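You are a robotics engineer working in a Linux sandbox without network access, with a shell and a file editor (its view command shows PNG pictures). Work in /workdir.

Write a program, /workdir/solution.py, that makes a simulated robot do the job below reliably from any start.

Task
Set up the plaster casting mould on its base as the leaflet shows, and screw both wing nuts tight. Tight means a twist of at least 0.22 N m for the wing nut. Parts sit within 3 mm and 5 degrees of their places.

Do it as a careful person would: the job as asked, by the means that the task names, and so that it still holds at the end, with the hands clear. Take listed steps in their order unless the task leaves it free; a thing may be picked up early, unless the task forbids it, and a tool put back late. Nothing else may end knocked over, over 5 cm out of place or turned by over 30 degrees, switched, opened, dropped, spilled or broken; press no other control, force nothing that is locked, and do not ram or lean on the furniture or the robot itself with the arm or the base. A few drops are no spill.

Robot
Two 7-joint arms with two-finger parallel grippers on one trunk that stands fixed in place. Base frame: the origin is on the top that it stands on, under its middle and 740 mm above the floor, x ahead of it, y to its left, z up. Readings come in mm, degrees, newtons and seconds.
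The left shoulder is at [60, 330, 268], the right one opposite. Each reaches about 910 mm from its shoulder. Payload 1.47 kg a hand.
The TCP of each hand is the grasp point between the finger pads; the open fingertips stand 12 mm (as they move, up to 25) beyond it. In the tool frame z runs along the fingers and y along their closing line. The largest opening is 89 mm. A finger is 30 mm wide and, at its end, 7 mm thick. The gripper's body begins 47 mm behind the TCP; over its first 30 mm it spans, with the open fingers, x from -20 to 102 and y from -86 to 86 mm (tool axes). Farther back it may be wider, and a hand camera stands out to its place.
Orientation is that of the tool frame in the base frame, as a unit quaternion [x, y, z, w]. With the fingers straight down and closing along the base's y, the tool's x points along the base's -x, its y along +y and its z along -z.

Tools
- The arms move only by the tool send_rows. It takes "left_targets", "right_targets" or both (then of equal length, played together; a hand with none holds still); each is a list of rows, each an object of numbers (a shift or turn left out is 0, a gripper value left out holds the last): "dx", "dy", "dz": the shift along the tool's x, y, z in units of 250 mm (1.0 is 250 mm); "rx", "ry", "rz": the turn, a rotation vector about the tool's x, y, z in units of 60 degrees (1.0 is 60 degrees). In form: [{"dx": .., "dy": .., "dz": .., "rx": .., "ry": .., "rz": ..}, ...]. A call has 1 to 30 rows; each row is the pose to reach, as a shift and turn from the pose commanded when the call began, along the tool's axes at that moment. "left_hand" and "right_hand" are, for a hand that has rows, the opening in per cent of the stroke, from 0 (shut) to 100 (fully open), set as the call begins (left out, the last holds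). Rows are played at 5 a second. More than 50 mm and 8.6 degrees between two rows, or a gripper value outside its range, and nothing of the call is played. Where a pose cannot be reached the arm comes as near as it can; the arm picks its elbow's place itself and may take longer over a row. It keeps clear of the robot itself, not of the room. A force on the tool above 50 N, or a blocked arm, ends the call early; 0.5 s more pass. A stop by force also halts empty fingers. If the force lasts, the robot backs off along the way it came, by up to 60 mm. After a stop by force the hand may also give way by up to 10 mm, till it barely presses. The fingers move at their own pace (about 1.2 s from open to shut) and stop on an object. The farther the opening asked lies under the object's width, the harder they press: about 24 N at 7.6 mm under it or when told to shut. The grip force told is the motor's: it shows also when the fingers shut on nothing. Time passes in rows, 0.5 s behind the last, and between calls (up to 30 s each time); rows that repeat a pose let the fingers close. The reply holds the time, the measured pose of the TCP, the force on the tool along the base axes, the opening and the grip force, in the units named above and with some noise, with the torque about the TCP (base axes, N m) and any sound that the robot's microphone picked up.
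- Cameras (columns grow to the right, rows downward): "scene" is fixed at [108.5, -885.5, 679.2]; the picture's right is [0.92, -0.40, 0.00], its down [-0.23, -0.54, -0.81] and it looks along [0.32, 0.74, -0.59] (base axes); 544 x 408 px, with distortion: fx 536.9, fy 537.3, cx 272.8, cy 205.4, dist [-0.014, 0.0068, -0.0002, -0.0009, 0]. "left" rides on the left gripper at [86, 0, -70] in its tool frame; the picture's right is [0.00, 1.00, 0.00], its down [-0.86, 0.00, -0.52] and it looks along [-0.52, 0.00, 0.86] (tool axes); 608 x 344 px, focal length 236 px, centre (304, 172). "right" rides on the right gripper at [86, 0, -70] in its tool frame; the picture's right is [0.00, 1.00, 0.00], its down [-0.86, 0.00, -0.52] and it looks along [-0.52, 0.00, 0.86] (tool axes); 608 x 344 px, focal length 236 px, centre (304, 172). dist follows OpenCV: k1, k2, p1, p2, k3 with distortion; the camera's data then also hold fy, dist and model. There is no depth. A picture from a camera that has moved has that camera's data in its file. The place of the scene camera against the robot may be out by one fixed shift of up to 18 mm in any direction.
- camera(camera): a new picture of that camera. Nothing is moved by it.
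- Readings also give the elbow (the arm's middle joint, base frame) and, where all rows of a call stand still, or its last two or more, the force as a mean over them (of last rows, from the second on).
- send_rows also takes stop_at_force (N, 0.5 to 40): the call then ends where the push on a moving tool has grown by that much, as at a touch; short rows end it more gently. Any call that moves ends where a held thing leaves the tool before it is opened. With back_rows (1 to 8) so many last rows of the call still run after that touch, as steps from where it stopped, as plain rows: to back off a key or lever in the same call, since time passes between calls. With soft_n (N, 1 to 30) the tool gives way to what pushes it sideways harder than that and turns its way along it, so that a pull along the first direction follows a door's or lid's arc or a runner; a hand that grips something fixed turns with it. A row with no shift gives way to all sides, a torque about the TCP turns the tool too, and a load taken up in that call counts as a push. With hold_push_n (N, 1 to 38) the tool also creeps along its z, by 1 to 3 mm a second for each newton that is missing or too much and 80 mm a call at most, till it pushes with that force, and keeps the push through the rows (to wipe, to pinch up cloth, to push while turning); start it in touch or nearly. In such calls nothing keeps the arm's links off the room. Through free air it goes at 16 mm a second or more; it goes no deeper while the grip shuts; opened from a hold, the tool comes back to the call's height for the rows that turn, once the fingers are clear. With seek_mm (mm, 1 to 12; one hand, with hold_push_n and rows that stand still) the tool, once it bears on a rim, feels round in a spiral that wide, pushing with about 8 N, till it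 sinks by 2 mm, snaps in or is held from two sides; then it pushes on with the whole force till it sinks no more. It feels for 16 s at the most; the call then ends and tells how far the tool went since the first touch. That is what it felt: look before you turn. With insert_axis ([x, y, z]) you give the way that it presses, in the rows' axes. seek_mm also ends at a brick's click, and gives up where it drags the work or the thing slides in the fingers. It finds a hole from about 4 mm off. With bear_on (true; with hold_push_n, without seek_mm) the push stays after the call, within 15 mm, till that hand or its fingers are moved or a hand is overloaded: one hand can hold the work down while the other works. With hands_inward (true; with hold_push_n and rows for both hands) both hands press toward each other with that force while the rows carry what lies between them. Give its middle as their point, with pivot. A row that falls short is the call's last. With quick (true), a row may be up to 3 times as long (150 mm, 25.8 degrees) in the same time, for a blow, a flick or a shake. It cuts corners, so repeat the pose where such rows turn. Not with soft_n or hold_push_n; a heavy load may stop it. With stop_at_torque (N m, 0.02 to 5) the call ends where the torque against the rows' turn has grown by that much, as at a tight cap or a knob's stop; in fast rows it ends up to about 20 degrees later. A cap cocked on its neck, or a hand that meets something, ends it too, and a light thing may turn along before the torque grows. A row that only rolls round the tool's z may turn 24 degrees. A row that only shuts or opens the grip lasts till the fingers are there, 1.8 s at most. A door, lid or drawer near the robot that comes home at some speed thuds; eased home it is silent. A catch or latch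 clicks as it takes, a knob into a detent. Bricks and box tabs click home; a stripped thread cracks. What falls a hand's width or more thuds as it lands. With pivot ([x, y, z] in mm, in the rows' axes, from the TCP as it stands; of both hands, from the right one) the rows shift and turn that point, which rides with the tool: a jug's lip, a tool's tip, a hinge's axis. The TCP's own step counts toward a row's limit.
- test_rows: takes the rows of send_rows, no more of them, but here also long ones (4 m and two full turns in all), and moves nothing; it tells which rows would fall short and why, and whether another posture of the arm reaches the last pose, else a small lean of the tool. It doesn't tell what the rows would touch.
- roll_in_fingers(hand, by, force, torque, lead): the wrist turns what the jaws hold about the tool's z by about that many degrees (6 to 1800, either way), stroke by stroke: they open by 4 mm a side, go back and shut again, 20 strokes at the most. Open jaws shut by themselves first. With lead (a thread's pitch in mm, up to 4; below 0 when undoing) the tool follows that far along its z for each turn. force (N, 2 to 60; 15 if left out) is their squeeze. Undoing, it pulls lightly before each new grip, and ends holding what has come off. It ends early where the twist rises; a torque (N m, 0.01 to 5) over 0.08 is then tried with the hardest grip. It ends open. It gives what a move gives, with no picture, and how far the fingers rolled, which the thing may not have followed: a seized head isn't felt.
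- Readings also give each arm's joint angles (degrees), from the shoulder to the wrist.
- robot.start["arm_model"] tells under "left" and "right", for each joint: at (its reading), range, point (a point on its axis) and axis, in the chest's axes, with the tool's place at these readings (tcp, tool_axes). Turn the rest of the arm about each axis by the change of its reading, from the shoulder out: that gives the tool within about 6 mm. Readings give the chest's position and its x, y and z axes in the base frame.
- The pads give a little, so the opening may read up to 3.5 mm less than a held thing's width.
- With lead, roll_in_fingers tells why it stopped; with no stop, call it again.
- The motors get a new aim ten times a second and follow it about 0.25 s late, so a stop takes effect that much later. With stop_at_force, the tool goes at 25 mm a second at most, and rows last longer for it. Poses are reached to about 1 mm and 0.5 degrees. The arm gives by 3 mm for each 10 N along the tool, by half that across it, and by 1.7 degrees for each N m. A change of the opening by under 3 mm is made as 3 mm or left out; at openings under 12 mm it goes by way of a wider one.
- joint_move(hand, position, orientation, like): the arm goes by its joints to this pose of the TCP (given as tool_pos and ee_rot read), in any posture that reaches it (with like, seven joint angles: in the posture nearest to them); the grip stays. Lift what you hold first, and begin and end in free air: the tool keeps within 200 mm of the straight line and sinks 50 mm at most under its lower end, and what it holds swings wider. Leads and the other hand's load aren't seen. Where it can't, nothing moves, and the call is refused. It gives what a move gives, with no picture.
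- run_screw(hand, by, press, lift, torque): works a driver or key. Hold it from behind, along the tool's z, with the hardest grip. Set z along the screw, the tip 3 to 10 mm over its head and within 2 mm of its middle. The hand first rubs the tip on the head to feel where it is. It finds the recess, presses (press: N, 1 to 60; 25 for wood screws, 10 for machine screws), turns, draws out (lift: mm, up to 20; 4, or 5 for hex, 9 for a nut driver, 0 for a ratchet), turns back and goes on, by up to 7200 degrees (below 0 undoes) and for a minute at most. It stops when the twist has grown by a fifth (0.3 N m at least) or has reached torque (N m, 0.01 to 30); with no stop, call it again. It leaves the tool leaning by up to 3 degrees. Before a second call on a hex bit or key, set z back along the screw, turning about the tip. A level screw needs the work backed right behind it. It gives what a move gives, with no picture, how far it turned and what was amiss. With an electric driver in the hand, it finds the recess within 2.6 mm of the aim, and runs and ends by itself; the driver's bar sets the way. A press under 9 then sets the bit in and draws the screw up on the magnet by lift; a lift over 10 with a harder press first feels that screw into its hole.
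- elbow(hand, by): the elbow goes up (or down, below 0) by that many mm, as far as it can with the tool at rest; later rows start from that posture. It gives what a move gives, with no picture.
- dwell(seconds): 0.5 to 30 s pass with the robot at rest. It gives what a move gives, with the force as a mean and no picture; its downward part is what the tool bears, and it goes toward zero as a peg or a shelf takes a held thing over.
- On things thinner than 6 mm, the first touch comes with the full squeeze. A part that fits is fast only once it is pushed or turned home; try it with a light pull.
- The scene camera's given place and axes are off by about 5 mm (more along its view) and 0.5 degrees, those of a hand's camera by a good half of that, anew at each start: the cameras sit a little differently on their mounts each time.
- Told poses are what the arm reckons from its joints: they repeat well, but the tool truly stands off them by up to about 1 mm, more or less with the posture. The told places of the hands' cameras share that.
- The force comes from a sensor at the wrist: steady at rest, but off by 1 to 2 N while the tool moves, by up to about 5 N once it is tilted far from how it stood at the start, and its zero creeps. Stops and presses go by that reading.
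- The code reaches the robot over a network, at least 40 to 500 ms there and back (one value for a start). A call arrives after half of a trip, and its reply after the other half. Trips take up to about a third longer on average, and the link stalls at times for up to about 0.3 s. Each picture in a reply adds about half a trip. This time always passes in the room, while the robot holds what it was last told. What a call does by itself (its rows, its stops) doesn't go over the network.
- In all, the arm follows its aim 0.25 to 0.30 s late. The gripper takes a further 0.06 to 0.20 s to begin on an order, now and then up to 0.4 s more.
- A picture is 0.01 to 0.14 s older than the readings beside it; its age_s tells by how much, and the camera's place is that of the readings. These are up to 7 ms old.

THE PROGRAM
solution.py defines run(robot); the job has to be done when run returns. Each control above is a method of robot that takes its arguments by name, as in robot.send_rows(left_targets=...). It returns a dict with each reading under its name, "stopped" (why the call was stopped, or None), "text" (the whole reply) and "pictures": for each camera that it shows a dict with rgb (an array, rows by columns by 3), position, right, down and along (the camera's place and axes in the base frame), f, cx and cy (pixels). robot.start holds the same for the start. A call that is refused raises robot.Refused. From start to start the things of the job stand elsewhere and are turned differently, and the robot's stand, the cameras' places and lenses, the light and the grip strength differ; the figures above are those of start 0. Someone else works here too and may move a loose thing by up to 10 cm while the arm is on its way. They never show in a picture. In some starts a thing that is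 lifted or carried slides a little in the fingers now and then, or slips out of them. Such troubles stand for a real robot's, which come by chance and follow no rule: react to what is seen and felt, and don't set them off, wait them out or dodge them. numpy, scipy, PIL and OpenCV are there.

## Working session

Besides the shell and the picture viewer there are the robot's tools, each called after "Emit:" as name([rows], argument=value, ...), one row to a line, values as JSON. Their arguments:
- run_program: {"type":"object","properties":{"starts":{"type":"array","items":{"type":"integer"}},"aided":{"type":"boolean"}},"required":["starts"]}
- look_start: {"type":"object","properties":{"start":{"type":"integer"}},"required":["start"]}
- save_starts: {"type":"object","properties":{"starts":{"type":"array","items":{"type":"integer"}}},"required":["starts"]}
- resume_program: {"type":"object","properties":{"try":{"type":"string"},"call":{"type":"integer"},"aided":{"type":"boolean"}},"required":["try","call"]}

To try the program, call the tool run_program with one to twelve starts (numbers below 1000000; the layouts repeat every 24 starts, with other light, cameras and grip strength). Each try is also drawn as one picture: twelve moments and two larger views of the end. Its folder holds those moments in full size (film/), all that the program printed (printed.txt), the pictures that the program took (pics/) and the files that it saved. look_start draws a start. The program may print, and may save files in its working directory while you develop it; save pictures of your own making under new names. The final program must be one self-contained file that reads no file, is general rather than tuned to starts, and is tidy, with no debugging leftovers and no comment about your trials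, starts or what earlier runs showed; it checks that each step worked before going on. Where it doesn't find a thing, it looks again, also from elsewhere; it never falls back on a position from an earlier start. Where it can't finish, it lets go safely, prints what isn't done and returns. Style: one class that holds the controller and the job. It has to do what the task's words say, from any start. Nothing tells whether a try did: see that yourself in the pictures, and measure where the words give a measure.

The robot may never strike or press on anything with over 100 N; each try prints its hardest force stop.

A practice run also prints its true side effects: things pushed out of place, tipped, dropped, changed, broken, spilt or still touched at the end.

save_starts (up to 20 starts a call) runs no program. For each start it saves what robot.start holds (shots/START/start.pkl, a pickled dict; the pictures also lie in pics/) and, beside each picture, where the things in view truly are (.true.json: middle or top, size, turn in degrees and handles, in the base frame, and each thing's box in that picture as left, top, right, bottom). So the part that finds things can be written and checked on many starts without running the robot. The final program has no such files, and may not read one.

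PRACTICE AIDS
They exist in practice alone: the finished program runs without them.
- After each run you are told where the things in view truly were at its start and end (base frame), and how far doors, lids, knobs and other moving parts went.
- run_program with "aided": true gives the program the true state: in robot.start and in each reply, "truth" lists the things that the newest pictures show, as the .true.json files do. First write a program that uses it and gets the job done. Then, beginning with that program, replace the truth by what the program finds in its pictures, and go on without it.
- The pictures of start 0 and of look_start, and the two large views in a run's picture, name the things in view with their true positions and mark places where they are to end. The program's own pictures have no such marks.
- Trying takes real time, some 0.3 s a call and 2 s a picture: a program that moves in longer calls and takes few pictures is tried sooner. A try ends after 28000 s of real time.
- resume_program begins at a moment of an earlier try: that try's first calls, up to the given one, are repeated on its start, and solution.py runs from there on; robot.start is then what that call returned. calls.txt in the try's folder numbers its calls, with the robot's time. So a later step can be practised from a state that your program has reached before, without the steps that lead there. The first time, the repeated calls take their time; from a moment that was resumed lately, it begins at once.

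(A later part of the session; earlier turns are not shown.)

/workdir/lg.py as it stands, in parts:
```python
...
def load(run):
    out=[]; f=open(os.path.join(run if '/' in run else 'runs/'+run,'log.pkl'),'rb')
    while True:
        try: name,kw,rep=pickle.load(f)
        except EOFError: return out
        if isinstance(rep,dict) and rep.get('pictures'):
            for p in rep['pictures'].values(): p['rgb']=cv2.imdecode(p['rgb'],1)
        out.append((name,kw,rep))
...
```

```bash
cd /workdir; sed -n 331,660p src/job.py
```

```text
    def follow(self, part, views):
        """Finds the part again in the newest view; where it is not to be seen there, it is lost."""
        kind, before, others = part.kind, part.pose, self.obstacles(part)
        found, score = self.find(part, views[-1:], around(before, 150))
        if score < kind.sure:
            self.lose(part)
            raise RuntimeError(f"the {kind.name} is not where it was")
        found = nearest_variant(kind, found, before)
        spread = (0.4, 0.4, 0.1, 0.05, 0.05, 0.3) if part is self.base else leeway(kind, before)
        kept = refine(views, kind, before, level_frame(kind, before), spread, others)[0]
        better = judge(views[-1:], kind, [found], others)[0] - judge(views[-1:], kind, [kept], others)[0]
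        self.update(part, found if better > (0.04 if apart(kind.shape, found, before) < 20 else 0.17) else kept)
        self.note("follow", part, better)

    def search(self, part):
        """Looks for a lost part from all sides, where it was last or else where a survey suggests; gives the last views."""
        fallen, turned, guess = part is not self.base, 25 * self.tried["searches"], part.lost
        self.tried["searches"] += 1
        for surveyed in (False, True):
            if surveyed:
                guess = self.find(part, self.survey(turned), WORK_AREA, fallen)[0]
            views = [] if guess is None else self.look_around(guess[:3, 3], turned)
            pose, score = self.find(part, views, around(guess, 170), fallen) if views else (None, 0.0)
            if score > part.kind.sure - min(turned / 1200, 0.08):
                self.update(part, pose if fallen or part.lost is None else nearest_variant(part.kind, pose, part.lost))
                return views
        raise RuntimeError(f"the {part.kind.name} is not to be seen")

    def inspect(self, views):
        """Counts as lost each board and clamp that the views don't show in its seat; tells whether all are there."""
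        seated = [part for part in self.parts if part.seat is not None and part.kind in (LONG, END, BLOCK) and views]
        play = nudge(grid(span(2, 1), span(2, 1), [0], [0], [0], [0]))
        scores = [judge(views, part.kind, [part.pose, *part.pose @ play], self.obstacles(part)).max() for part in seated]
        self.note("inspect", seated, scores)
        for part, score in zip(seated, scores):
            if score < 0.5:
                self.lose(part)
        return all(part.seat is not None for part in seated)

    def adjust(self, hand, views, misfit, base=None):
        self.misfit[hand] = calibrate(views, misfit, (4, 3, 2, 2, 1.5, 1.5, 1.5), base)
        for view in views:
            view.pose = view.told @ self.misfit[hand]

    def take_stock(self):
        """Finds all things, and learns from the fingers and the base how each hand's camera truly sits."""
        self.overview = self.survey()
        views = {hand: [view for view in self.overview if view.hand == hand] for hand in HANDS}
        for hand in HANDS:
            self.adjust(hand, views[hand], rough_misfit(views[hand]))
        self.fixtures = [(LEAFLET, pose) for pose in find_leaflets(self.overview)]
        self.spot(self.base)
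        if self.base.pose is None:
            self.search(self.base)
        for hand in HANDS[::-1]:
            for yaw in (90, 180, 270):
                views[hand] += self.look_at(hand, carry(self.base.pose, 10 * Z), heading(self.base.pose) + yaw, 250, 10)
            self.adjust(hand, views[hand], self.misfit[hand], self.base)
        for part in self.parts:
            self.spot(part)
        self.fixtures += [(RACK, raised(part.pose, 0)) for part in self.parts
                          if part.kind in (LONG, END) and part.pose is not None]

    def spot(self, part):
        part.pose = None
        pose, score = self.find(part, self.overview, WORK_AREA)
        part.pose = pose if score > part.kind.sure else None

    # ------------------------------------------------------------ planning

    def ease(self, hand, tools, gaps, without, sweep=0):
        """For each tool pose: the posture above it, the best of its gaps, and a cost that is infinite if it is out."""
        tools = np.array(tools)
        stages = [tools @ turn(Z, degrees) for degrees in range(sweep, -1, -40)]
        angles, costs = postures(self.arms[hand], *stages, np.array([self.overhead(hand, tool) for tool in tools]))
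        others, best_gaps = self.obstacles(without), [choice[-1] for choice in gaps]
        points, _, overheads = chain(self.arms[hand], angles)
        wrists = points[:, 4] + (tools - overheads)[:, :3, 3]
        for number in np.flatnonzero(np.isfinite(costs)):
            room = min(clearance(FOREARM, shift(*wrists[number]), others),
                       *(clearance(hand_shape(gaps[number][-1]), stage[number], self.body[hand]) for stage in stages))
            costs[number] += 3 - room / 10 if room > 0 else np.inf
            tightness = []
            for rank, gap in enumerate(gaps[number]):
                room = clearance(hand_shape(gap), tools[number], others + self.body[hand], 12)
                tightness.append(rank + 24 / (room + 2) if room > 0.5 and off_bench(tools[number], gap) else np.inf)
                if room >= 8:
                    break
            best_gaps[number] = gaps[number][np.argmin(tightness)]
            costs[number] += min(tightness)
        return angles, best_gaps, costs

    def takes(self, part, sources, grips):
        """All ways to take the part up from one of the source poses, the easiest first."""
        found = []
        for hand in HANDS:
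            ways = [Record(part=part, hand=hand, grip=grip, source=number, name=(hand, grip.name, *source[:2, 3] // 50))
                    for number, source in enumerate(sources) for grip in grips if off_bench(source @ grip.pose, grip.width + 7)]
            ways = [way for way in ways if self.tried[way.name] < 5]
            eased = self.ease(hand, [sources[way.source] @ way.grip.pose for way in ways],
                              [[way.grip.width + more for more in (22, 13, 7)] for way in ways], part) if ways else ()
            for way, way.angles, way.gap, cost in zip(ways, *eased):
                way.cost = cost + way.grip.cost + (hand in self.parked) + 3 * self.tried[way.name] + 2 * self.tried[hand]
            found += ways
        return sorted((way for way in found if np.isfinite(way.cost)), key=lambda way: way.cost)

    def put_costs(self, part, hand, grip, goals, sweep=0):
        tools = [shift(z=part.kind.slack) @ goal @ grip.pose for goal in goals]
        return self.ease(hand, tools, [[grip.width + 4]] * len(goals), part, sweep)[2]

    def ways(self, part, sources, goals, grips, sweep=0, margin=0.0):
        """The ways to carry the part from a source pose to a goal pose that are within the margin of the easiest."""
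        grips = [grip for grip in grips if off_bench(shift(z=part.kind.slack) @ goals[0] @ grip.pose, grip.width + 4)]
        found, put_costs = [], {}
        for way in self.takes(part, sources, grips):
            if found and way.cost + 2 > found[0].cost + margin:
                break
            key = way.hand, id(way.grip)
            if key not in put_costs:
                put_costs[key] = self.put_costs(part, way.hand, way.grip, goals, sweep).min()
            if np.isfinite(put_costs[key]):
                way.cost += put_costs[key]
                found = sorted([*found, way], key=lambda way: way.cost)
        return [way for way in found if way.cost <= found[0].cost + margin]

    def free_spots(self, part, count=8):
        """Upright poses for the part on the bare bench, clear of all things and within reach of both hands if possible."""
        shape, corner, size = part.kind.shape, np.array([60, -500]), np.array([240, 440])
        bare = np.uint8(plan_map(self.overview, "bench", 0, corner, size) > 0.45)
        room = cv2.distanceTransform(np.pad(cv2.medianBlur(bare, 5), 1), cv2.DIST_L2, 5)[1:-1, 1:-1] * MAP_CELL
        places = grid(*map(np.arange, room.shape))[:, ::-1] * MAP_CELL + corner
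        merit = np.where(room.ravel() > 25, np.minimum(room.ravel(), shape.radius + 40) - length(places - (330, 0)) / 12, -np.inf)
        spots = []
        while len(spots) < 8 * count and np.isfinite(merit.max()):
            place = places[merit.argmax()]
            merit[length(places - place) < 45] = -np.inf
            for yaw in range(0, 360, 45):
                spot = shift(*place) @ turn(Z, yaw)
                cells = (carry(spot, shape.points)[None, :, :2] - corner) / MAP_CELL
                if sample(room, cells).min() > 10 and clearance(shape, spot, self.obstacles(part)) > 15:
                    spots.append(spot)
        return spots

    def meetings(self, way, lays):
        """The ways for the other hand to take the part over in mid-air and lay it upright, the easiest first."""
        part, giver, taker = way.part, way.hand, other_than(way.hand)
        grips = [grip for grip in part.kind.grips
                 if clearance(hand_shape(grip.width + 22), grip.pose, [(hand_shape(way.grip.width + 16), way.grip.pose)]) > 12]
        side, found = Y if giver == "left" else -Y, []
        for grip in sorted(grips, key=lambda grip: grip.cost)[:6]:
            poses = [shift(*lays[0][:2, 3], TRAVEL_HEIGHT + 20) @ nudge(np.r_[0, 0, 0, vector]) @ shift(*-part.kind.shape.middle)
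                     for vector in Rotation.random(400, 0).as_rotvec(degrees=True)]
            poses = [pose for pose in poses if min(-(pose @ way.grip.pose)[:3, 2] @ side, (pose @ grip.pose)[:3, 2] @ side) > 0.3]
            if poses:
                gives = self.ease(giver, [pose @ way.grip.pose for pose in poses], [[way.grip.width]] * len(poses), part)
                takes = self.ease(taker, [pose @ grip.pose for pose in poses], [[grip.width + 22]] * len(poses), part)
                backs = postures(self.arms[taker], np.array([pose @ grip.pose @ shift(z=-130) for pose in poses]))
                puts = self.put_costs(part, taker, grip, lays)
                costs = gives[2] + takes[2] + backs[1] + grip.cost + puts.min()
                found += [Record(pose=pose, grip=grip, giving=giving, taking=taking, lay=lays[puts.argmin()], cost=cost)
                          for pose, giving, taking, cost in zip(poses, gives[0], backs[0], costs) if np.isfinite(cost)]
        return sorted(found, key=lambda meeting: meeting.cost)

    # ------------------------------------------------------------ taking and putting

    def reach_for(self, way):
        """Shuts the fingers on the part that way, unless it turns out to be elsewhere; tells whether it did."""
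        hand, part, grip = way.hand, way.part, way.grip

        def target(height=None):
            tool = unrolled(part.kind, part.pose) @ grip.pose
            back = Z - tool[2, 1] * tool[:3, 1]
            return tool if height is None else shift(*back * (height - tool[2, 3]) / back[2]) @ tool

        self.tried[way.name] += 0.3
        self.rise(hand)
        self.set_gap(hand, way.gap)
        if not (self.travel(hand, self.overhead(hand, target()), way.angles) and self.reaches(hand, target())):
            self.tried[way.name] += 3
            return False
        views, planned = [], target()
        for height in (TRAVEL_HEIGHT, max(carry(part.pose, part.kind.shape.corners)[:, 2].max() + 45, planned[2, 3] + 20)):
            if views:
                self.approach(hand, target(height))
            views.append(self.picture(hand))
            self.follow(part, views)
            if apart(FINGER_ENDS, target(), planned) > 15:
                return False
        self.tried[way.name] += 1
        self.approach(hand, target(self.aim[hand][2, 3]))
        if self.feel(hand, target(), 3.0, 5.0) < 2.0:
            self.set_gap(hand, 0)
            if grip_holds(grip, self.gap(hand)):
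                return True
            self.set_gap(hand, way.gap)
        self.lose(part)
        raise RuntimeError(f"the grip on the {part.kind.name} failed")

    def take(self, way):
        if self.reach_for(way):
            source = unrolled(way.part.kind, way.part.pose)
            slid = (inverse(self.tool(way.hand)) @ source @ way.grip.pose)[:3, 3] * (1, 0, 1)
            self.load = Record(hand=way.hand, part=way.part, grip=way.grip, source=source,
                               held=shift(*slid) @ inverse(way.grip.pose))
            self.rise(way.hand)
        return self.load is not None

    def check_load(self):
        load = self.load
        if load and not grip_holds(load.grip, self.gap(load.hand)):
            self.load = None
            self.lose(load.part, self.tool(load.hand) @ load.held)
            raise RuntimeError(f"the {load.part.kind.name} slipped out of the fingers")

    def look_at_load(self):
        """Takes a picture and finds in it how the load now sits between the fingers."""
        load = self.load
        view = self.picture(load.hand)
        load.part.pose = locate_held(view, load.part.kind, view.tool @ load.held, load.grip.width)
        self.note("held", load, view)
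        view.slid = apart(FINGER_ENDS, view.tool, load.part.pose @ inverse(load.held)) > 6
        load.held = inverse(view.tool) @ load.part.pose
        view.blockers.append((load.part.kind.shape, load.part.pose))
        return view

    def carry_to(self, goals, sweep=0):
        """Brings the load over the goal that is easiest to reach; tells which that is."""
        load = self.load
        tools = [shift(z=load.part.kind.slack) @ goal @ inverse(load.held) for goal in goals]
        angles, _, costs = self.ease(load.hand, tools, [[load.grip.width + 4]] * len(goals), load.part, sweep)
        for best in np.argsort(costs)[:np.isfinite(costs).sum()]:
            if self.travel(load.hand, self.overhead(load.hand, tools[best]), angles[best]) and self.reaches(load.hand, tools[best]):
                return best
        raise RuntimeError(f"the {load.part.kind.name} can't be brought to its place")

    def let_go(self):
        """Opens the fingers as far as there is room for them, up to a little more than is needed."""
        load, self.load = self.load, None
        roomy = clearance(hand_shape(load.grip.width + 14), self.tool(load.hand), self.obstacles(load.part)) > 1
        self.set_gap(load.hand, load.grip.width + (14 if roomy else 5))

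    def lay(self, pose, tool):
        """Lowers the hand toward the tool pose till the load rests, in about that pose, and lets go of it."""
        load = self.load
        self.feel(load.hand, shift(z=-4) @ tool, 1.5, 3.0)
        self.let_go()
        load.part.pose = pose
        self.rise(load.hand)

    def set_down(self, goals):
        """Puts the load down in one of the goal poses; chooses anew if it slides in the fingers."""
        load = self.load
        for _ in range(4):
            goal = goals[self.carry_to(goals)]
            for height in (60, 25):
                if self.look_at_load().slid:
                    break
                self.approach(load.hand, shift(z=height) @ goal @ inverse(load.held))
            else:
                return self.lay(goal, goal @ inverse(load.held))
        raise RuntimeError(f"the {load.part.kind.name} keeps sliding in the fingers")

    def put_back(self):
        """Takes the load back the way it came, however it now sits in the fingers."""
        hand, tool = self.load.hand, self.load.source @ self.load.grip.pose
        overhead = self.overhead(hand, tool)
        if not self.travel(hand, overhead, postures(self.arms[hand], tool[None], overhead[None])[0][0]):
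            tool = raised(self.aim[hand], tool[2, 3])
        for height in (80, 25):
            self.feel(hand, shift(z=height) @ tool)
        self.lay(self.load.source, tool)

    def hand_over(self, meetings):
        """Passes the load to the other hand."""
        load, giver, taker = self.load, self.load.hand, other_than(self.load.hand)
        for meeting in meetings[:5]:
            grip = meeting.grip
            if not self.travel(giver, meeting.pose @ inverse(load.held), meeting.giving):
                continue
            self.set_gap(taker, grip.width + 22)
            if not self.swing(taker, meeting.pose @ grip.pose @ shift(z=-130), meeting.taking):
                continue
            self.look_at_load()
            for back in (35, 0):
                self.approach(taker, load.part.pose @ grip.pose @ shift(z=-back))
            self.set_gap(taker, 0)
            if grip_holds(grip, self.gap(taker)):
                self.load = Record(hand=taker, part=load.part, grip=grip, source=meeting.lay, held=inverse(grip.pose))
                self.withdraw(giver, load.grip.width + 16)
                return
            self.withdraw(taker, grip.width + 22)
        raise RuntimeError(f"the {load.part.kind.name} can't be passed to the other hand")

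    def withdraw(self, hand, gap):
        self.set_gap(hand, gap)
        self.move(hand, self.aim[hand] @ shift(z=-130))
        self.park(hand)

    def relay(self, part, goals=(), sweep=0):
        """Lays the part upright on a free spot, where a grip is to be had that brings it to its goals.

        A lying nut is let go leaning, so that it tips onto its hub; other parts are turned over between the hands."""
        kind, source, spots = part.kind, unrolled(part.kind, part.pose), self.free_spots(part)
        self.tried[id(part)] += 1
        later = [(other.kind.shape, other.pose) for other in self.parts if other.seat is not None and other.kind.stage > kind.stage]
        if clearance(kind.shape, shift(z=12) @ source, later) < -2:
            raise RuntimeError(f"the {kind.name} is out of its place, and other parts hold it down")
        if goals and spots:
            onward = self.ways(part, spots, goals, [grip for grip in kind.grips if grip.cost < 4], sweep, 6)
            spots = [spots[number] for number in sorted({way.source for way in onward})] or spots
        if not spots:
            raise RuntimeError(f"there is no room for the {kind.name}")
        grips = odd_grips(kind, source) + (kind.grips if source[2, 2] > 0.7 else [])
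        rests = ((NUT_LEANING, 0), (NUT_LYING, 14)) if lying_nut(kind, source) else ((np.eye(4), 0),)
        plans = [(way.cost + detour, way, rest) for rest, detour in rests
                 for way in self.ways(part, [source], [spot @ rest for spot in spots], grips)[:1]]
        cost, way, rest = min(plans, key=lambda plan: plan[0], default=(np.inf, None, np.eye(4)))
        meetings = []
        if cost > 22 and kind is not WING_NUT:
            for giving in self.takes(part, [source], grips)[:12]:
                meetings = self.meetings(giving, spots)
                if meetings:
                    way = giving
                    break
        if way is None:
            self.lose(part)
            raise RuntimeError(f"no grip on the {kind.name} is within reach")
        if self.take(way):
            if meetings:
                self.hand_over(meetings)
```

```bash
cd /workdir; sed -n 661,960p src/job.py; cat src/dev.py src/main.py
```

```text
            self.set_down([spot @ rest for spot in spots])
            if rest is NUT_LEANING:
                part.pose = part.pose @ inverse(rest) @ shift(y=6)

    def fetch(self, kind, seat, sweep=0):
        """Takes up a loose part of that kind, with a grip that can bring it to the seat."""
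        loose = [part for part in self.parts if part.kind is kind and part.seat is None]
        if all(part.pose is None for part in loose):
            self.search(loose[0])
        loose = [part for part in loose if part.pose is not None]
        for _ in range(16):
            goals = variants(kind, self.base.pose @ seat)
            ways = [way for part in loose if part.pose[2, 2] > 0.7 for way in self.ways(part, [part.pose], goals, kind.grips, sweep)]
            if not ways:
                self.relay(min(loose, key=lambda part: self.tried[id(part)]), goals, sweep)
            elif self.take(min(ways, key=lambda way: way.cost)):
                return
        raise RuntimeError(f"no grip brings the {kind.name} to its place")

    def press_home(self, above, wide):
        """Lowers the load to above(0), keeping wide at first; tells how far above its seat it ends."""
        hand, kind = self.load.hand, self.load.part.kind

        def short():
            return self.tool(hand)[2, 3] - above(0)[2, 3]

        def push():
            self.feel(hand, shift(z=-short() - 4) @ self.aim[hand], 2.0, 12.0)
            self.note("firm", self.load, short())

        if not wide or self.feel(hand, above(8, wide), 2.0, 5.0) < 2:
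            if wide:
                self.move(hand, above(8))
            self.feel(hand, above(-1.5), 2.0, 5.0)
        self.note("peck", self.load, short())
        down = (-self.aim[hand][2, :3]).tolist()
        if kind.bored:
            for seeking in ({}, {"seek_mm": 4.0}):
                if short() > kind.entry - 5:
                    self.play(hand, [np.zeros(6)] * 4, hold_push_n=5.0, insert_axis=down, **seeking)
                    self.note("seek", self.load, short())
            if kind.slack < short() < kind.entry - 5:
                push()
        elif kind.shape is not MOULD and short() < kind.entry - 8:
            push()
            if short() > 1:
                wiggle = np.c_[WIGGLE @ self.base.pose[:3, :3].T @ self.aim[hand][:3, :3], 0 * WIGGLE]
                self.play(hand, wiggle, hold_push_n=4.0, insert_axis=down)
                self.note("wiggle", self.load, short())
                push()
        return short()

    def insert(self, seat, sweep=0):
        """Lowers the load into its seat on the base, feeling around where it doesn't go in at once; tells its seat."""
        load, kind = self.load, self.load.part.kind
        outward, slack = unit(seat[:3, 3] * (1, 1, 0)), kind.slack

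        def above(height, out=0.0, peck=(0, 0)):
            return self.base.pose @ shift(*np.r_[peck, height] + out * outward) @ seat @ inverse(load.held)

        def watch():
            views[1:] = [self.look_at_load()]
            before = self.base.pose
            self.follow(self.base, views)
            return apart(BASE, self.base.pose, before) < 12 and not views[-1].slid

        for _ in range(4):
            seat, views = variants(kind, seat)[self.carry_to(variants(kind, self.base.pose @ seat), sweep)], []
            if not watch():
                continue
            self.approach(load.hand, above(kind.hover))
            for peck in kind.pecks:
                if not watch():
                    break
                self.approach(load.hand, above(kind.entry + 3, kind.wide, peck))
                short = self.press_home(partial(above, peck=peck), kind.wide * outward.any())
                if short <= slack:
                    if kind.shape is MOULD:
                        self.move(load.hand, shift(*1.5 * self.base.pose[:3, :3] @ outward) @ self.aim[load.hand])
                    return seat
                if kind is LONG and short < 8:
                    slack = min(slack + 1.5, 7)  # it may have slid in the fingers unseen, and be home already
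                self.move(load.hand, shift(z=kind.hover - short) @ self.aim[load.hand])
                views.clear()
                if kind.shape is MOULD and 2.5 < short - kind.entry < 9:
                    # It met the pegs too early, so it hangs lower in the fingers than it seemed to.
                    load.held = shift(*(kind.entry - short) * self.aim[load.hand][2, :3]) @ load.held
                    break
            else:
                break
        raise RuntimeError(f"the {kind.name} doesn't go into its place")

    def stand_back(self, hand):
        """Draws the hand up from the base and sees where that now is; gives the views."""
        self.move(hand, shift(z=55) @ self.aim[hand])
        views = [self.picture(hand)]
        self.follow(self.base, views)
        return views

    def confirm(self, hand, part, seat):
        """Makes sure that the part just let go is in its seat."""
        part.pose = self.base.pose @ seat
        kind, views = part.kind, self.stand_back(hand)
        wanted, free = self.base.pose @ seat, 0.1 if kind.bored else 1.0
        ranges = span(6, 1) * free, span(3, 1) * free, np.arange(0, 9, 2), [0], [0], [0]
        pose, sharp = locate(views, kind, wanted, level_frame(kind, wanted), ranges, (3 * free, 3 * free, 2, 0.5, 1, 1),
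                             self.obstacles(part))
        self.note("confirm", part, inverse(wanted) @ pose, sharp)
        off = carry(pose, kind.shape.corners) - carry(wanted, kind.shape.corners)
        if sharp < 0.2 or length(off * (0.5, 0.5, 1)).max() > (4.5 if kind in (LONG, END) else 3.5):
            self.lose(part, wanted)
            raise RuntimeError(f"the {kind.name} doesn't seem to sit in its place")
        part.seat, part.pose = seat, wanted

    def place(self, kind, seat):
        self.fetch(kind, seat)
        load = self.load
        seat = self.insert(seat)
        self.let_go()
        self.confirm(load.hand, load.part, seat)

    # ------------------------------------------------------------ the wing nuts

    def twist(self, hand):
        """The torque that the hand feels about the upright, as a mean of several readings."""
        readings = []
        for seconds in (1.0, 0.5, 0.5, 0.5):
            self.reading = self.robot.dwell(seconds=seconds)
            readings.append(self.reading[hand + "_wrist_torque"][2])
        self.note("twist", hand, np.array(readings))
        return np.mean(readings)

    def roll(self, hand, degrees, pace=22.5, sink=0.0, **options):
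        count = int(np.ceil(abs(degrees) / pace))
        return self.play(hand, np.linspace(0, [0, 0, sink, 0, 0, degrees], count + 1)[1:], **options)

    def roll_back(self, hand, goal):
        """Opens the fingers past the wings and goes half a turn back, to the goal."""
        self.set_gap(hand, PAST_WINGS)
        way = step_of(inverse(self.aim[hand]) @ goal)
        way[3:] = 0, 0, wrap(heading(self.aim[hand]) - heading(goal) + 180) - 180
        self.play(hand, np.linspace(0, way, 10)[1:])
        if length((self.aim[hand] - self.tool(hand))[:3, 3]) > 1:
            self.aim[hand] = self.tool(hand)
        self.move(hand, goal)

    def run_down(self, hand, start):
        """Turns the nut on in strokes of half a turn, and by small steps once it resists; tells whether it got tight."""
        strokes, wary, twists, idle = 0, 0, [0.0, 0.0], self.reading[hand + "_wrist_torque"][2]
        for _ in range(90):
            turned = wrap(heading(start) - heading(self.tool(hand)) - 90) + 90
            if turned > 175:
                strokes, turned = strokes + 1, turned - 180
                self.roll_back(hand, shift(z=max(4 - strokes * PITCH / 2, 0)) @ start @ turn(Z, turned))
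                idle = self.reading[hand + "_wrist_torque"][2]
                self.set_gap(hand, 0)
            if not 12 < self.gap(hand) < 24 or strokes > 30:
                break
            if wary:
                twists.append(self.twist(hand) - idle)
                if twists[-1] > TIGHT_ONCE or np.mean(twists[-3:]) > TIGHT_THRICE:
                    return True
                wary -= twists[-1] < 0.1
                self.roll(hand, np.clip((TIGHT_ONCE - twists[-1]) * 40, 3, 8), 4)
            elif strokes in (0, 1, 16, 17):
                wary = 7 * (not self.roll(hand, 180 - turned, 12, hold_push_n=4.0, stop_at_torque=0.12))
            else:
                wary = 7 * (not self.roll(hand, 180 - turned, sink=PITCH / 2, stop_at_torque=0.12))
            self.note("stroke", hand)
        return False

    def regrip(self, nut):
        """Grips a nut that is on its stud already, with room to turn it; tells with which hand."""
        for way in self.takes(nut, [nut.pose], WING_NUT.grips):
            angles, _, costs = self.ease(way.hand, [nut.pose @ way.grip.pose], [[way.gap]], nut, SWEEP)
            way.angles = angles[0]
            if np.isfinite(costs[0]) and self.reach_for(way):
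                return way.hand
        raise RuntimeError("the wing nut on the stud is out of reach")

    def screw(self, kind, seat):
        nut = self.loose_at(kind, seat)
        if nut:
            hand = self.regrip(nut)
        else:
            self.fetch(kind, seat, SWEEP)
            hand, nut = self.load.hand, self.load.part
            self.insert(seat, SWEEP)
            nut.pose, self.load = self.tool(hand) @ self.load.held, None
            self.update(self.base, shift(*(nut.pose - self.base.pose @ seat)[:2, 3]) @ self.base.pose)
        stud = shift(*nut.pose[:2, 3], CLAMP_TOP)
        start = stud @ shift(z=1) @ turn(Z, heading(self.aim[hand]) + 180) @ kind.grips[0].pose
        if length(self.aim[hand][:2, 2]) > 0.04:
            self.set_gap(hand, 26)
            self.move(hand, shift(z=4.5) @ start)
            self.set_gap(hand, 0)
        tight = self.run_down(hand, start)
        self.set_gap(hand, PAST_WINGS)
        if not tight:
            self.lose(nut, stud)
            raise RuntimeError("the wing nut doesn't get tight")
        nut.seat = raised(seat, CLAMP_TOP) @ turn(Z, heading(self.tool(hand)) + WING_LAG - heading(self.base.pose))
        self.stand_back(hand)

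    # ------------------------------------------------------------ the job

    def read_leaflet(self):
        """The leaflet's steps: what goes where on the base."""
        near = -np.sign(self.base.pose[0, 1])
        ends = [turn(Z, yaw) for yaw in (0, 180)]
        return [(self.place, BLUE, shift(0, -29 * near, BASE_TOP)), (self.place, PINK, shift(0, 29 * near, BASE_TOP)),
                *[(self.place, LONG, shift(0, y, GROOVE_FLOOR)) for y in (0, GROOVE_Y, -GROOVE_Y)],
                *[(self.place, END, end @ shift(-NOTCH_X, 0, BASE_TOP) @ turn(Z, 90)) for end in ends],
                *[(self.place, BLOCK, end @ shift(-STUD_X, 0, BASE_TOP)) for end in ends],
                *[(self.screw, WING_NUT, end @ shift(-STUD_X, 0, THREAD_TOP)) for end in ends]]

    def undone(self):
        return [(action, kind, seat) for action, kind, seat in self.steps if not any(
            part.kind is kind and part.seat is not None and length((part.seat - seat)[:2, 3]) < 5 for part in self.parts)]

    def loose_at(self, kind, seat):
        """The part of that kind, if any, that has got to the seat without being counted as set there."""
        wanted = self.base.pose @ seat
        for part in self.parts:
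            if part.kind is kind and part.seat is None and part.pose is not None:
                if kind is WING_NUT and part.pose[2, 2] > 0.9 and length((part.pose - wanted)[:3, 3] * (1, 1, 0.3)) < 4:
                    return part
                if apart(kind.shape, nearest_variant(kind, part.pose, wanted), wanted) < 3:
                    return part
        return None

    def tidy_up(self):
        """Empties the hands, finds what is lost, and counts as set what turns out to be in its seat."""
        for hand in HANDS:
            self.rise(hand)
        if self.load:
            self.put_back()
        for part in [self.base, *self.parts]:
            if part.lost is not None:
                views = self.search(part)
                if self.near_base(part.pose[:3, 3]) and not self.inspect(views):
                    raise RuntimeError("a part has been knocked out of its place")
        for _, kind, seat in self.undone():
            part = self.loose_at(kind, seat)
            if part and kind is not WING_NUT:
                part.seat = nearest_variant(kind, seat, inverse(self.base.pose) @ part.pose)
        self.clear_base()

    def clear_base(self):
        """Takes off the base what has no place where it lies and, until a nut is on, what belongs to later steps."""
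        undone = self.undone()
        started = [self.loose_at(kind, seat) for _, kind, seat in undone]
        if undone and not any(started) and sum(kind is WING_NUT for _, kind, _ in undone) == WING_NUT.count:
            for part in self.parts:
                if part.kind.stage > undone[0][1].stage:
                    part.seat = None
        loose = [part for part in self.parts if part.seat is None and part.pose is not None and id(part) not in map(id, started)]
        for part in sorted(loose, key=lambda part: -carry(part.pose, part.kind.shape.middle)[2]):
            while clearance(WORK_SPACE, self.base.pose, [(part.kind.shape, part.pose)]) < 0 and self.tried[id(part)] < 8:
                self.relay(part)

    def work_on(self):
        """Does the steps that are left, in their order, and looks the whole over."""
        if not self.steps:
            self.take_stock()
            self.steps = self.read_leaflet()
        self.tidy_up()
        for action, kind, seat in self.undone():
            action(kind, seat)
            self.tried.clear()
        if not self.inspect(self.look_around(self.base.pose[:3, 3])):
            raise RuntimeError("a part is out of its place")

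    def leave(self):
        """Puts back what a hand still holds, and takes both hands clear."""
        with suppress(RuntimeError):
            if self.load:
                self.put_back()
        for hand in HANDS:
            self.park(hand)

    def do_job(self):
        for _ in range(MOST_SETBACKS):
            try:
                self.work_on()
                break
            except (RuntimeError, self.robot.Refused) as setback:
                print("Setback:", setback)
        self.leave()
        missing = [kind.name for _, kind, _ in self.undone()] if self.steps else ["all parts"]
        print("Not set or not tight: " + ", ".join(missing) if missing else "The mould is set up and both wing nuts are tight.")

    def note(self, *what):
        pass


def run(robot):
    MouldSetter(robot).do_job()


# ================= development hooks
import pickle as _pk, time as _time, sys as _sys
np.set_printoptions(precision=2, suppress=True, linewidth=200)
class Tap:
    """records every call and reply"""
    def __init__(s, robot):
        s.r = robot; s.start = robot.start; s.Refused = robot.Refused; s.f = open('log.pkl', 'wb'); s.n = 0; s.truth = robot.start.get('truth')
        s.dump(('start', {}, robot.start))
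    def dump(s, rec):
        name, kw, rep = rec
        if isinstance(rep, dict) and rep.get('pictures'):
            rep = dict(rep, pictures={c: dict(p, rgb=cv2.imencode('.png', p['rgb'])[1]) for c, p in rep['pictures'].items()})
        _pk.dump((name, kw, rep), s.f); s.f.flush()
    def __getattr__(s, name):
        def call(**kw):
            try: rep = getattr(s.r, name)(**kw)
            except s.Refused as e:
                print('   REFUSED', name, e); s.dump((name, kw, str(e))); raise
            s.n += 1
            s.dump((name, kw, rep))
            if name == 'camera': s.truth = rep.get('truth')
            odd = [l for l in rep['text'].split('\n') if not l.startswith(('left_', 'right_', 'chest', 't:', 'left joints', 'right joints'))
                   and 'stops so far' not in l and 'changed by as much' not in l and 'grew by the amount' not in l] if name not in ('camera','test_rows') else []
            if odd: print('   #%d t=%s' % (s.n, rep.get('t')), name, [o[:230] for o in odd])
            return rep
        return call
def _ps(T): return np.r_[T[:3,3],heading(T)].round(1)
def _tilt(T): return np.degrees(np.arccos(np.clip(T[2,2],-1,1)))
class Dev(MouldSetter):
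    drops=0; fuse=None; faults=()
    def note(s, what, *a):
        n='#%d'%s.robot.n
        if what=='find':
            part,poses,scores=a
            o=np.argsort(scores)[::-1][:3]
            s.lastfind='%s %s'%(part.kind.name,np.array(scores)[o])
            who=_sys._getframe(2).f_code.co_name
            if who!='follow' or not len(o) or max(scores)<part.kind.sure:
                print(n,'find' if who=='spot' else 'FIND',part.kind.name,'; '.join('%s tilt%.0f %.2f'%(_ps(poses[i]),_tilt(poses[i]),scores[i]) for i in o[:1]),np.array(scores)[o[1:]])
        elif what=='held':
            load,view=a
            print(n,'held',step_of(inverse(view.tool)@load.part.pose@inverse(load.held)).round(1))
        elif what=='follow': print(n,'   follow',_ps(a[0].pose),'%.2f'%a[1],s.lastfind)
        elif what in('peck','firm','wiggle','seek'): print(n,what,'short %.1f'%a[1],s.reading[a[0].hand+'_wrist_force'])
        elif what=='confirm': print(n,'CONFIRM',a[0].kind.name,step_of(a[1]).round(1),'q%.2f'%a[2],'t',s.reading['t'])
        elif what=='twist': print(n,'twist',a[1])
        elif what=='inspect': print(n,'INSPECT',np.array(a[1]))
        else: print(n,what,_ps(s.tool(a[0])),s.reading[a[0]+'_wrist_force'],s.reading[a[0]+'_wrist_torque'],s.gap(a[0]))
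    def take(s,way):
        print('TAKE',way.part.kind.name,way.hand,'grip',step_of(way.grip.pose@DOWN).round(),'gap',way.gap,'cost %.1f'%way.cost,'#%d'%s.robot.n)
        s.fuse=None
        got=MouldSetter.take(s,way)
        if got and s.drops<DROPS and s.rng.random()<DROP_P: s.fuse=s.rng.integers(0,5)
        return got
    def check_load(s):
        if s.load and s.fuse is not None:
            s.fuse-=1
            if s.fuse<0:
                s.fuse=None; s.drops+=1; h=s.load.hand
                print('#%d'%s.robot.n,'INJECTED DROP',s.load.part.kind.name,_ps(s.tool(h)))
                for gap in (s.load.grip.width+6,0): s.reading=s.robot.send_rows(**{h+'_targets':[dict(dx=0)],h+'_hand':float(100*gap/FULL_GAP)})
        MouldSetter.check_load(s)
    def save(s):
        names={id(v):k for k,v in globals().items() if k.isupper() and isinstance(v,Record)}
        L=s.load and {**vars(s.load),'part':[i for i,p in enumerate(s.parts) if p is s.load.part][0]}
        _pk.dump((s.robot.n,dict(parts=[(p.pose,p.seat,p.lost) for p in [s.base,*s.parts]],misfit=s.misfit,bench=s.bench,camera=s.camera,aim=s.aim,
            parked=s.parked,load=L,fixtures=[(names[id(a)],b) for a,b in s.fixtures])),open('states.pk','ab'))
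    def tidy_up(s):
        s.save(); MouldSetter.tidy_up(s)
    def fetch(s,*a):
        s.save(); MouldSetter.fetch(s,*a)
    def inspect(s,v):
        s.save(); return MouldSetter.inspect(s,v)
    def fault(s,name,p):
        hit=name not in s.faults and s.rng.random()<p*FAULT_P
        if hit: s.faults+=(name,); print('#%d'%s.robot.n,'INJECTED',name)
        return hit
    def roll_back(s,hand,goal):
        MouldSetter.roll_back(s,hand,goal)
        if s.fault('loose',0.08): s.lose([p for p in s.parts if p.kind is WING_NUT and p.seat is None and p.pose is not None and p.pose[2,3]>60][0]); raise RuntimeError('injected loose')
    def press_home(s,*a):
        if s.fault('insert',0.15): raise RuntimeError('injected insert')
        return MouldSetter.press_home(s,*a)
    def confirm(s,hand,part,seat):
        if s.fault('confirm',0.15): s.lose(part,s.base.pose@seat); raise RuntimeError('injected confirm')
        return MouldSetter.confirm(s,hand,part,seat)
    def read_leaflet(s): return MouldSetter.read_leaflet(s)[:UPTO]
    def lose(s,part,pose=None):
        MouldSetter.lose(s,part,pose); print('#%d'%s.robot.n,'LOSE',part.kind.name,None if part.lost is None else _ps(part.lost))
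    def hand_over(s,m):
        print('#%d'%s.robot.n,'HANDOVER',len(m),'cost %.1f'%m[0].cost); return MouldSetter.hand_over(s,m)
def run(robot):
    t0=_time.time()
    if STATE:
        d=_pk.load(open('/workdir/data/state_%s.pk'%STATE,'rb'))
        robot.start={**d['start'],**robot.start,'pictures':d['start']['pictures']}
    job = Dev(Tap(robot)); job.rng=np.random.default_rng(int(robot.start['pictures']['scene']['rgb'].sum())%100000+SEED)
    if STATE:
        d=_pk.load(open('/workdir/data/state_%s.pk'%STATE,'rb'))
        for p,(p.pose,p.seat,p.lost) in zip([job.base,*job.parts],d['parts']): pass
        job.misfit,job.bench,job.camera,job.aim,job.parked=(d[k] for k in('misfit','bench','camera','aim','parked'))
        job.fixtures=[(globals()[a],b) for a,b in d['fixtures']]; job.overview=[Record(maps={},**v) for v in d['overview']]
        job.load=d['load'] and Record(**{**d['load'],'part':job.parts[d['load']['part']]}); job.steps=job.read_leaflet()[:UPTO]
    out=_sys.stdout; _sys.stdout=open('log.txt','w',buffering=1)
    try: job.do_job()
    except Exception:
        import traceback; traceback.print_exc(file=_sys.stdout); print('CRASH',file=out)
    _sys.stdout=out
    L=open('log.txt').read()
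    print('END t',job.reading['t'],'real',round(_time.time()-t0),'cpu',round(_time.process_time()),'setbacks',L.count('Setback'),'drops',job.drops,L.strip().split('\n')[-1][:80])
```

```bash
cd /workdir; ls runs | tail -5; cat sh.sh; cat tr.py; python tr.py 039 55 85 right 2>&1 | cut -c1-220 | head -40
```

```text
035_start14
036_start14
037_start110
038_start110
039_start110
#!/bin/bash
# compact log
grep -v -E "follow|^#[0-9]+ find|^  File|^    |Traceback" runs/$1/log.txt | grep -v -E "held \[( *-?0\.[0-9 ]?)+\]" | sed -E 's/ +/ /g; s/\[-?[0-9.]+, -?[0-9.]+, -?[0-9.]+\]$//; s/ grip \[/ [/; s/ t [0-9.]+$//' | cut -c1-150 | awk '{ if ($0 ~ /^TAKE/) printf "\n%s", $0; else printf " | %s", $0 } END {print ""}' | sed -E 's/ short//g; s/CONFIRM [a-z ]+/OK/g' | cut -c1-${2:-700}
from lg import *
def trace(run,a,b,hand,j=False):
    n=0
    for name,kw,rep in load(run)[1:]:
        if isinstance(rep,str): continue
        n+=1
        if a<=n<=b:
            if name=='camera': print(n,'cam',[(t['name'][:6],t['centre'],t['yaw'],t['tilt']) for t in rep.get('truth') or [] if 'nut' in t['name'] or 'base' in t['name']])
            elif name=='test_rows': print(n,'test',rep['text'][:150])
            else:
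                R=Rotation.from_quat(rep[hand+'_ee_rot']).as_matrix(); rows=kw.get(hand+'_targets')
                r=(np.array(list(rows[-1].values()))*np.repeat([250,60],3)).round(1) if rows else ''
                print(n,name[:5],r,rep[hand+'_tool_pos'],'yaw %.1f tilt %.1f'%(heading(R),np.degrees(np.arccos(-R[2,2]))),rep[hand+'_finger_gap'],rep[hand+'_wrist_force'],rep[hand+'_wrist_torque'][2],(rep['stopped'] or '')[:40],np.round(rep[hand+'_joint angles']) if j else '')
if __name__=='__main__': trace(sys.argv[1],int(sys.argv[2]),int(sys.argv[3]),sys.argv[4],len(sys.argv)>5)
Traceback (most recent call last):
  File "/workdir/tr.py", line 14, in <module>
    if __name__=='__main__': trace(sys.argv[1],int(sys.argv[2]),int(sys.argv[3]),sys.argv[4],len(sys.argv)>5)
                             ~~~~~^^^^^^^^^^^^^^^^^^^^^^^^^^^^^^^^^^^^^^^^^^^^^^^^^^^^^^^^^^^^^^^^^^^^^^^^^^^
  File "/workdir/tr.py", line 4, in trace
    for name,kw,rep in load(run)[1:]:
                       ~~~~^^^^^
  File "/workdir/lg.py", line 5, in load
    out=[]; f=open(os.path.join(run if '/' in run else 'runs/'+run,'log.pkl'),'rb')
              ~~~~^^^^^^^^^^^^^^^^^^^^^^^^^^^^^^^^^^^^^^^^^^^^^^^^^^^^^^^^^^^^^^^^^
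FileNotFoundError: [Errno 2] No such file or directory: 'runs/039/log.pkl'
```

```bash
cd /workdir; python tr.py 039_start110 55 85 right 2>&1 | cut -c1-200 | head -40; python - <<'E'
from lg import *
n=0
for name,kw,rep in load('039_start110')[1:]:
    if isinstance(rep,str): print('REF',name,rep[:100]); continue
    n+=1
    if 55<=n<=85 and name=='joint_move': print(n,kw['hand'],np.round(kw['position']),rep['stopped'])
E
```

```text
/workdir/tr.py:13: RuntimeWarning: invalid value encountered in arccos
  print(n,name[:5],r,rep[hand+'_tool_pos'],'yaw %.1f tilt %.1f'%(heading(R),np.degrees(np.arccos(-R[2,2]))),rep[hand+'_finger_gap'],rep[hand+'_wrist_force'],rep[hand+'_wrist_torque'][2],(rep['stopped'
55 cam [('mould ', [294.0, -255.0, 44.0], -92.0, 0), ('wing n', [278.0, 42.0, 196.0], -74.0, 29), ('wing n', [289.0, -367.0, 82.0], 39.0, 0)]
56 send_ [-107.4    0.3   61.7   -0.    -0.     1.1] [290.7, 42.3, 86.1] yaw 177.8 tilt 60.1 35.1 [0.2, 0.9, -1.2] 0.11  
57 cam [('mould ', [294.0, -255.0, 44.0], -92.0, 0), ('wing n', [279.0, 42.0, 72.0], -74.0, 29), ('wing n', [289.0, -367.0, 82.0], 39.0, 0)]
58 send_ [-30.4   0.7  17.6   0.   -0.    0.9] [290.5, 42.5, 51.4] yaw 176.0 tilt 59.6 35.1 [0.4, 1.0, -1.3] 0.12  
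59 send_ [-25.1   0.9  14.5   0.    0.   -0. ] [290.7, 42.8, 25.4] yaw 176.0 tilt 59.7 3.6 [0.0, 1.1, 0.1] 0.12 stopped in row 19 (right hand): the held 
60 send_ [159.7  -5.6 -92.3  -0.   -0.   -0. ] [289.4, 42.7, 209.7] yaw 176.0 tilt 59.7 3.6 [0.1, 1.0, -1.3] 0.12  
61 joint  [284.3, -720.7, 329.8] yaw -60.1 tilt 0.0 3.6 [0.6, 0.7, -0.9] -0.04  
62 joint  [284.8, -720.3, 329.6] yaw -60.0 tilt 0.1 3.6 [0.6, 0.7, -1.1] -0.03  
63 send_  [284.8, -720.1, 329.7] yaw -60.0 tilt 0.1 3.6 [0.6, 0.9, -1.0] -0.04  
64 cam [('mould ', [294.0, -255.0, 44.0], -92.0, 0), ('wing n', [273.0, -700.0, 340.0], 120.0, 53), ('wing n', [289.0, -367.0, 82.0], 39.0, 0)]
65 joint  [284.7, -720.1, 329.7] yaw -60.0 tilt 0.1 3.6 [0.6, 0.8, -1.0] -0.04  
66 cam [('mould ', [294.0, -255.0, 44.0], -92.0, 0), ('wing n', [273.0, -700.0, 340.0], 120.0, 53), ('wing n', [289.0, -367.0, 82.0], 39.0, 0)]
67 joint  [284.8, -720.1, 329.7] yaw -60.0 tilt 0.1 3.6 [0.6, 0.8, -1.2] -0.03  
68 cam [('mould ', [294.0, -255.0, 44.0], -92.0, 0), ('wing n', [273.0, -700.0, 340.0], 120.0, 53), ('wing n', [289.0, -367.0, 82.0], 39.0, 0)]
69 joint  [284.8, -720.0, 329.7] yaw -60.0 tilt 0.1 3.6 [0.4, 1.1, -1.1] -0.03  
70 cam [('mould ', [294.0, -255.0, 44.0], -92.0, 0), ('wing n', [273.0, -700.0, 340.0], 120.0, 53), ('wing n', [289.0, -367.0, 82.0], 39.0, 0)]
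71 joint  [284.8, -720.0, 329.7] yaw -60.0 tilt nan 3.6 [0.7, 0.9, -1.0] -0.03  
72 cam [('mould ', [294.0, -255.0, 44.0], -92.0, 0), ('wing n', [273.0, -700.0, 340.0], 120.0, 53), ('wing n', [289.0, -367.0, 82.0], 39.0, 0)]
73 joint  [284.7, -720.1, 329.7] yaw -60.0 tilt 0.1 3.6 [0.5, 1.0, -1.3] -0.04  
74 cam [('mould ', [294.0, -255.0, 44.0], -92.0, 0), ('wing n', [273.0, -700.0, 340.0], 120.0, 53), ('wing n', [289.0, -367.0, 82.0], 39.0, 0)]
75 joint  [284.8, -720.1, 329.7] yaw -60.0 tilt 0.1 3.6 [0.3, 1.0, -1.3] -0.03  
76 cam [('mould ', [294.0, -255.0, 44.0], -92.0, 0), ('wing n', [273.0, -700.0, 340.0], 120.0, 53), ('wing n', [289.0, -367.0, 82.0], 39.0, 0)]
77 joint  [284.7, -720.1, 329.7] yaw -60.0 tilt nan 3.6 [0.4, 0.7, -1.0] -0.04  
78 cam [('mould ', [294.0, -255.0, 44.0], -92.0, 0), ('wing n', [273.0, -700.0, 340.0], 120.0, 53), ('wing n', [289.0, -367.0, 82.0], 39.0, 0)]
79 joint  [284.7, -720.1, 329.7] yaw -60.0 tilt 0.1 3.6 [0.5, 0.8, -1.0] -0.04  
80 cam [('mould ', [294.0, -255.0, 44.0], -92.0, 0), ('wing n', [273.0, -700.0, 340.0], 120.0, 53), ('wing n', [289.0, -367.0, 82.0], 39.0, 0)]
81 joint  [284.8, -720.1, 329.7] yaw -60.0 tilt 0.1 3.6 [0.3, 0.9, -1.0] -0.04  
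82 joint  [209.1, -182.0, 304.0] yaw -30.0 tilt 19.9 3.6 [0.6, 1.0, -0.9] -0.08  
83 send_ [0. 0. 0. 0. 0. 0.] [210.0, -182.5, 304.4] yaw -30.0 tilt 19.9 88.8 [0.6, 0.9, -0.9] -0.08  
84 cam [('mould ', [294.0, -255.0, 44.0], -92.0, 0), ('wing n', [173.0, -192.0, 10.0], 20.0, 0), ('wing n', [289.0, -367.0, 82.0], 39.0, 0)]
85 joint  [405.1, -249.7, 304.5] yaw 0.2 tilt 20.1 88.8 [0.3, 1.2, -0.9] -0.08  
61 right [ 285. -720.  330.] None
62 left [243.  42. 226.] None
65 left [250. -16. 219.] None
67 left [329.  -8. 219.] None
69 left [346.  70. 219.] None
71 left [277. 110. 219.] None
73 left [218.  57. 219.] None
75 left [404. 140. 306.] None
77 left [200. 206. 306.] None
79 left [ 253. -103.  306.] None
81 left [300. 400. 330.] None
82 right [ 210. -182.  305.] None
85 right [ 405. -250.  305.] None
```

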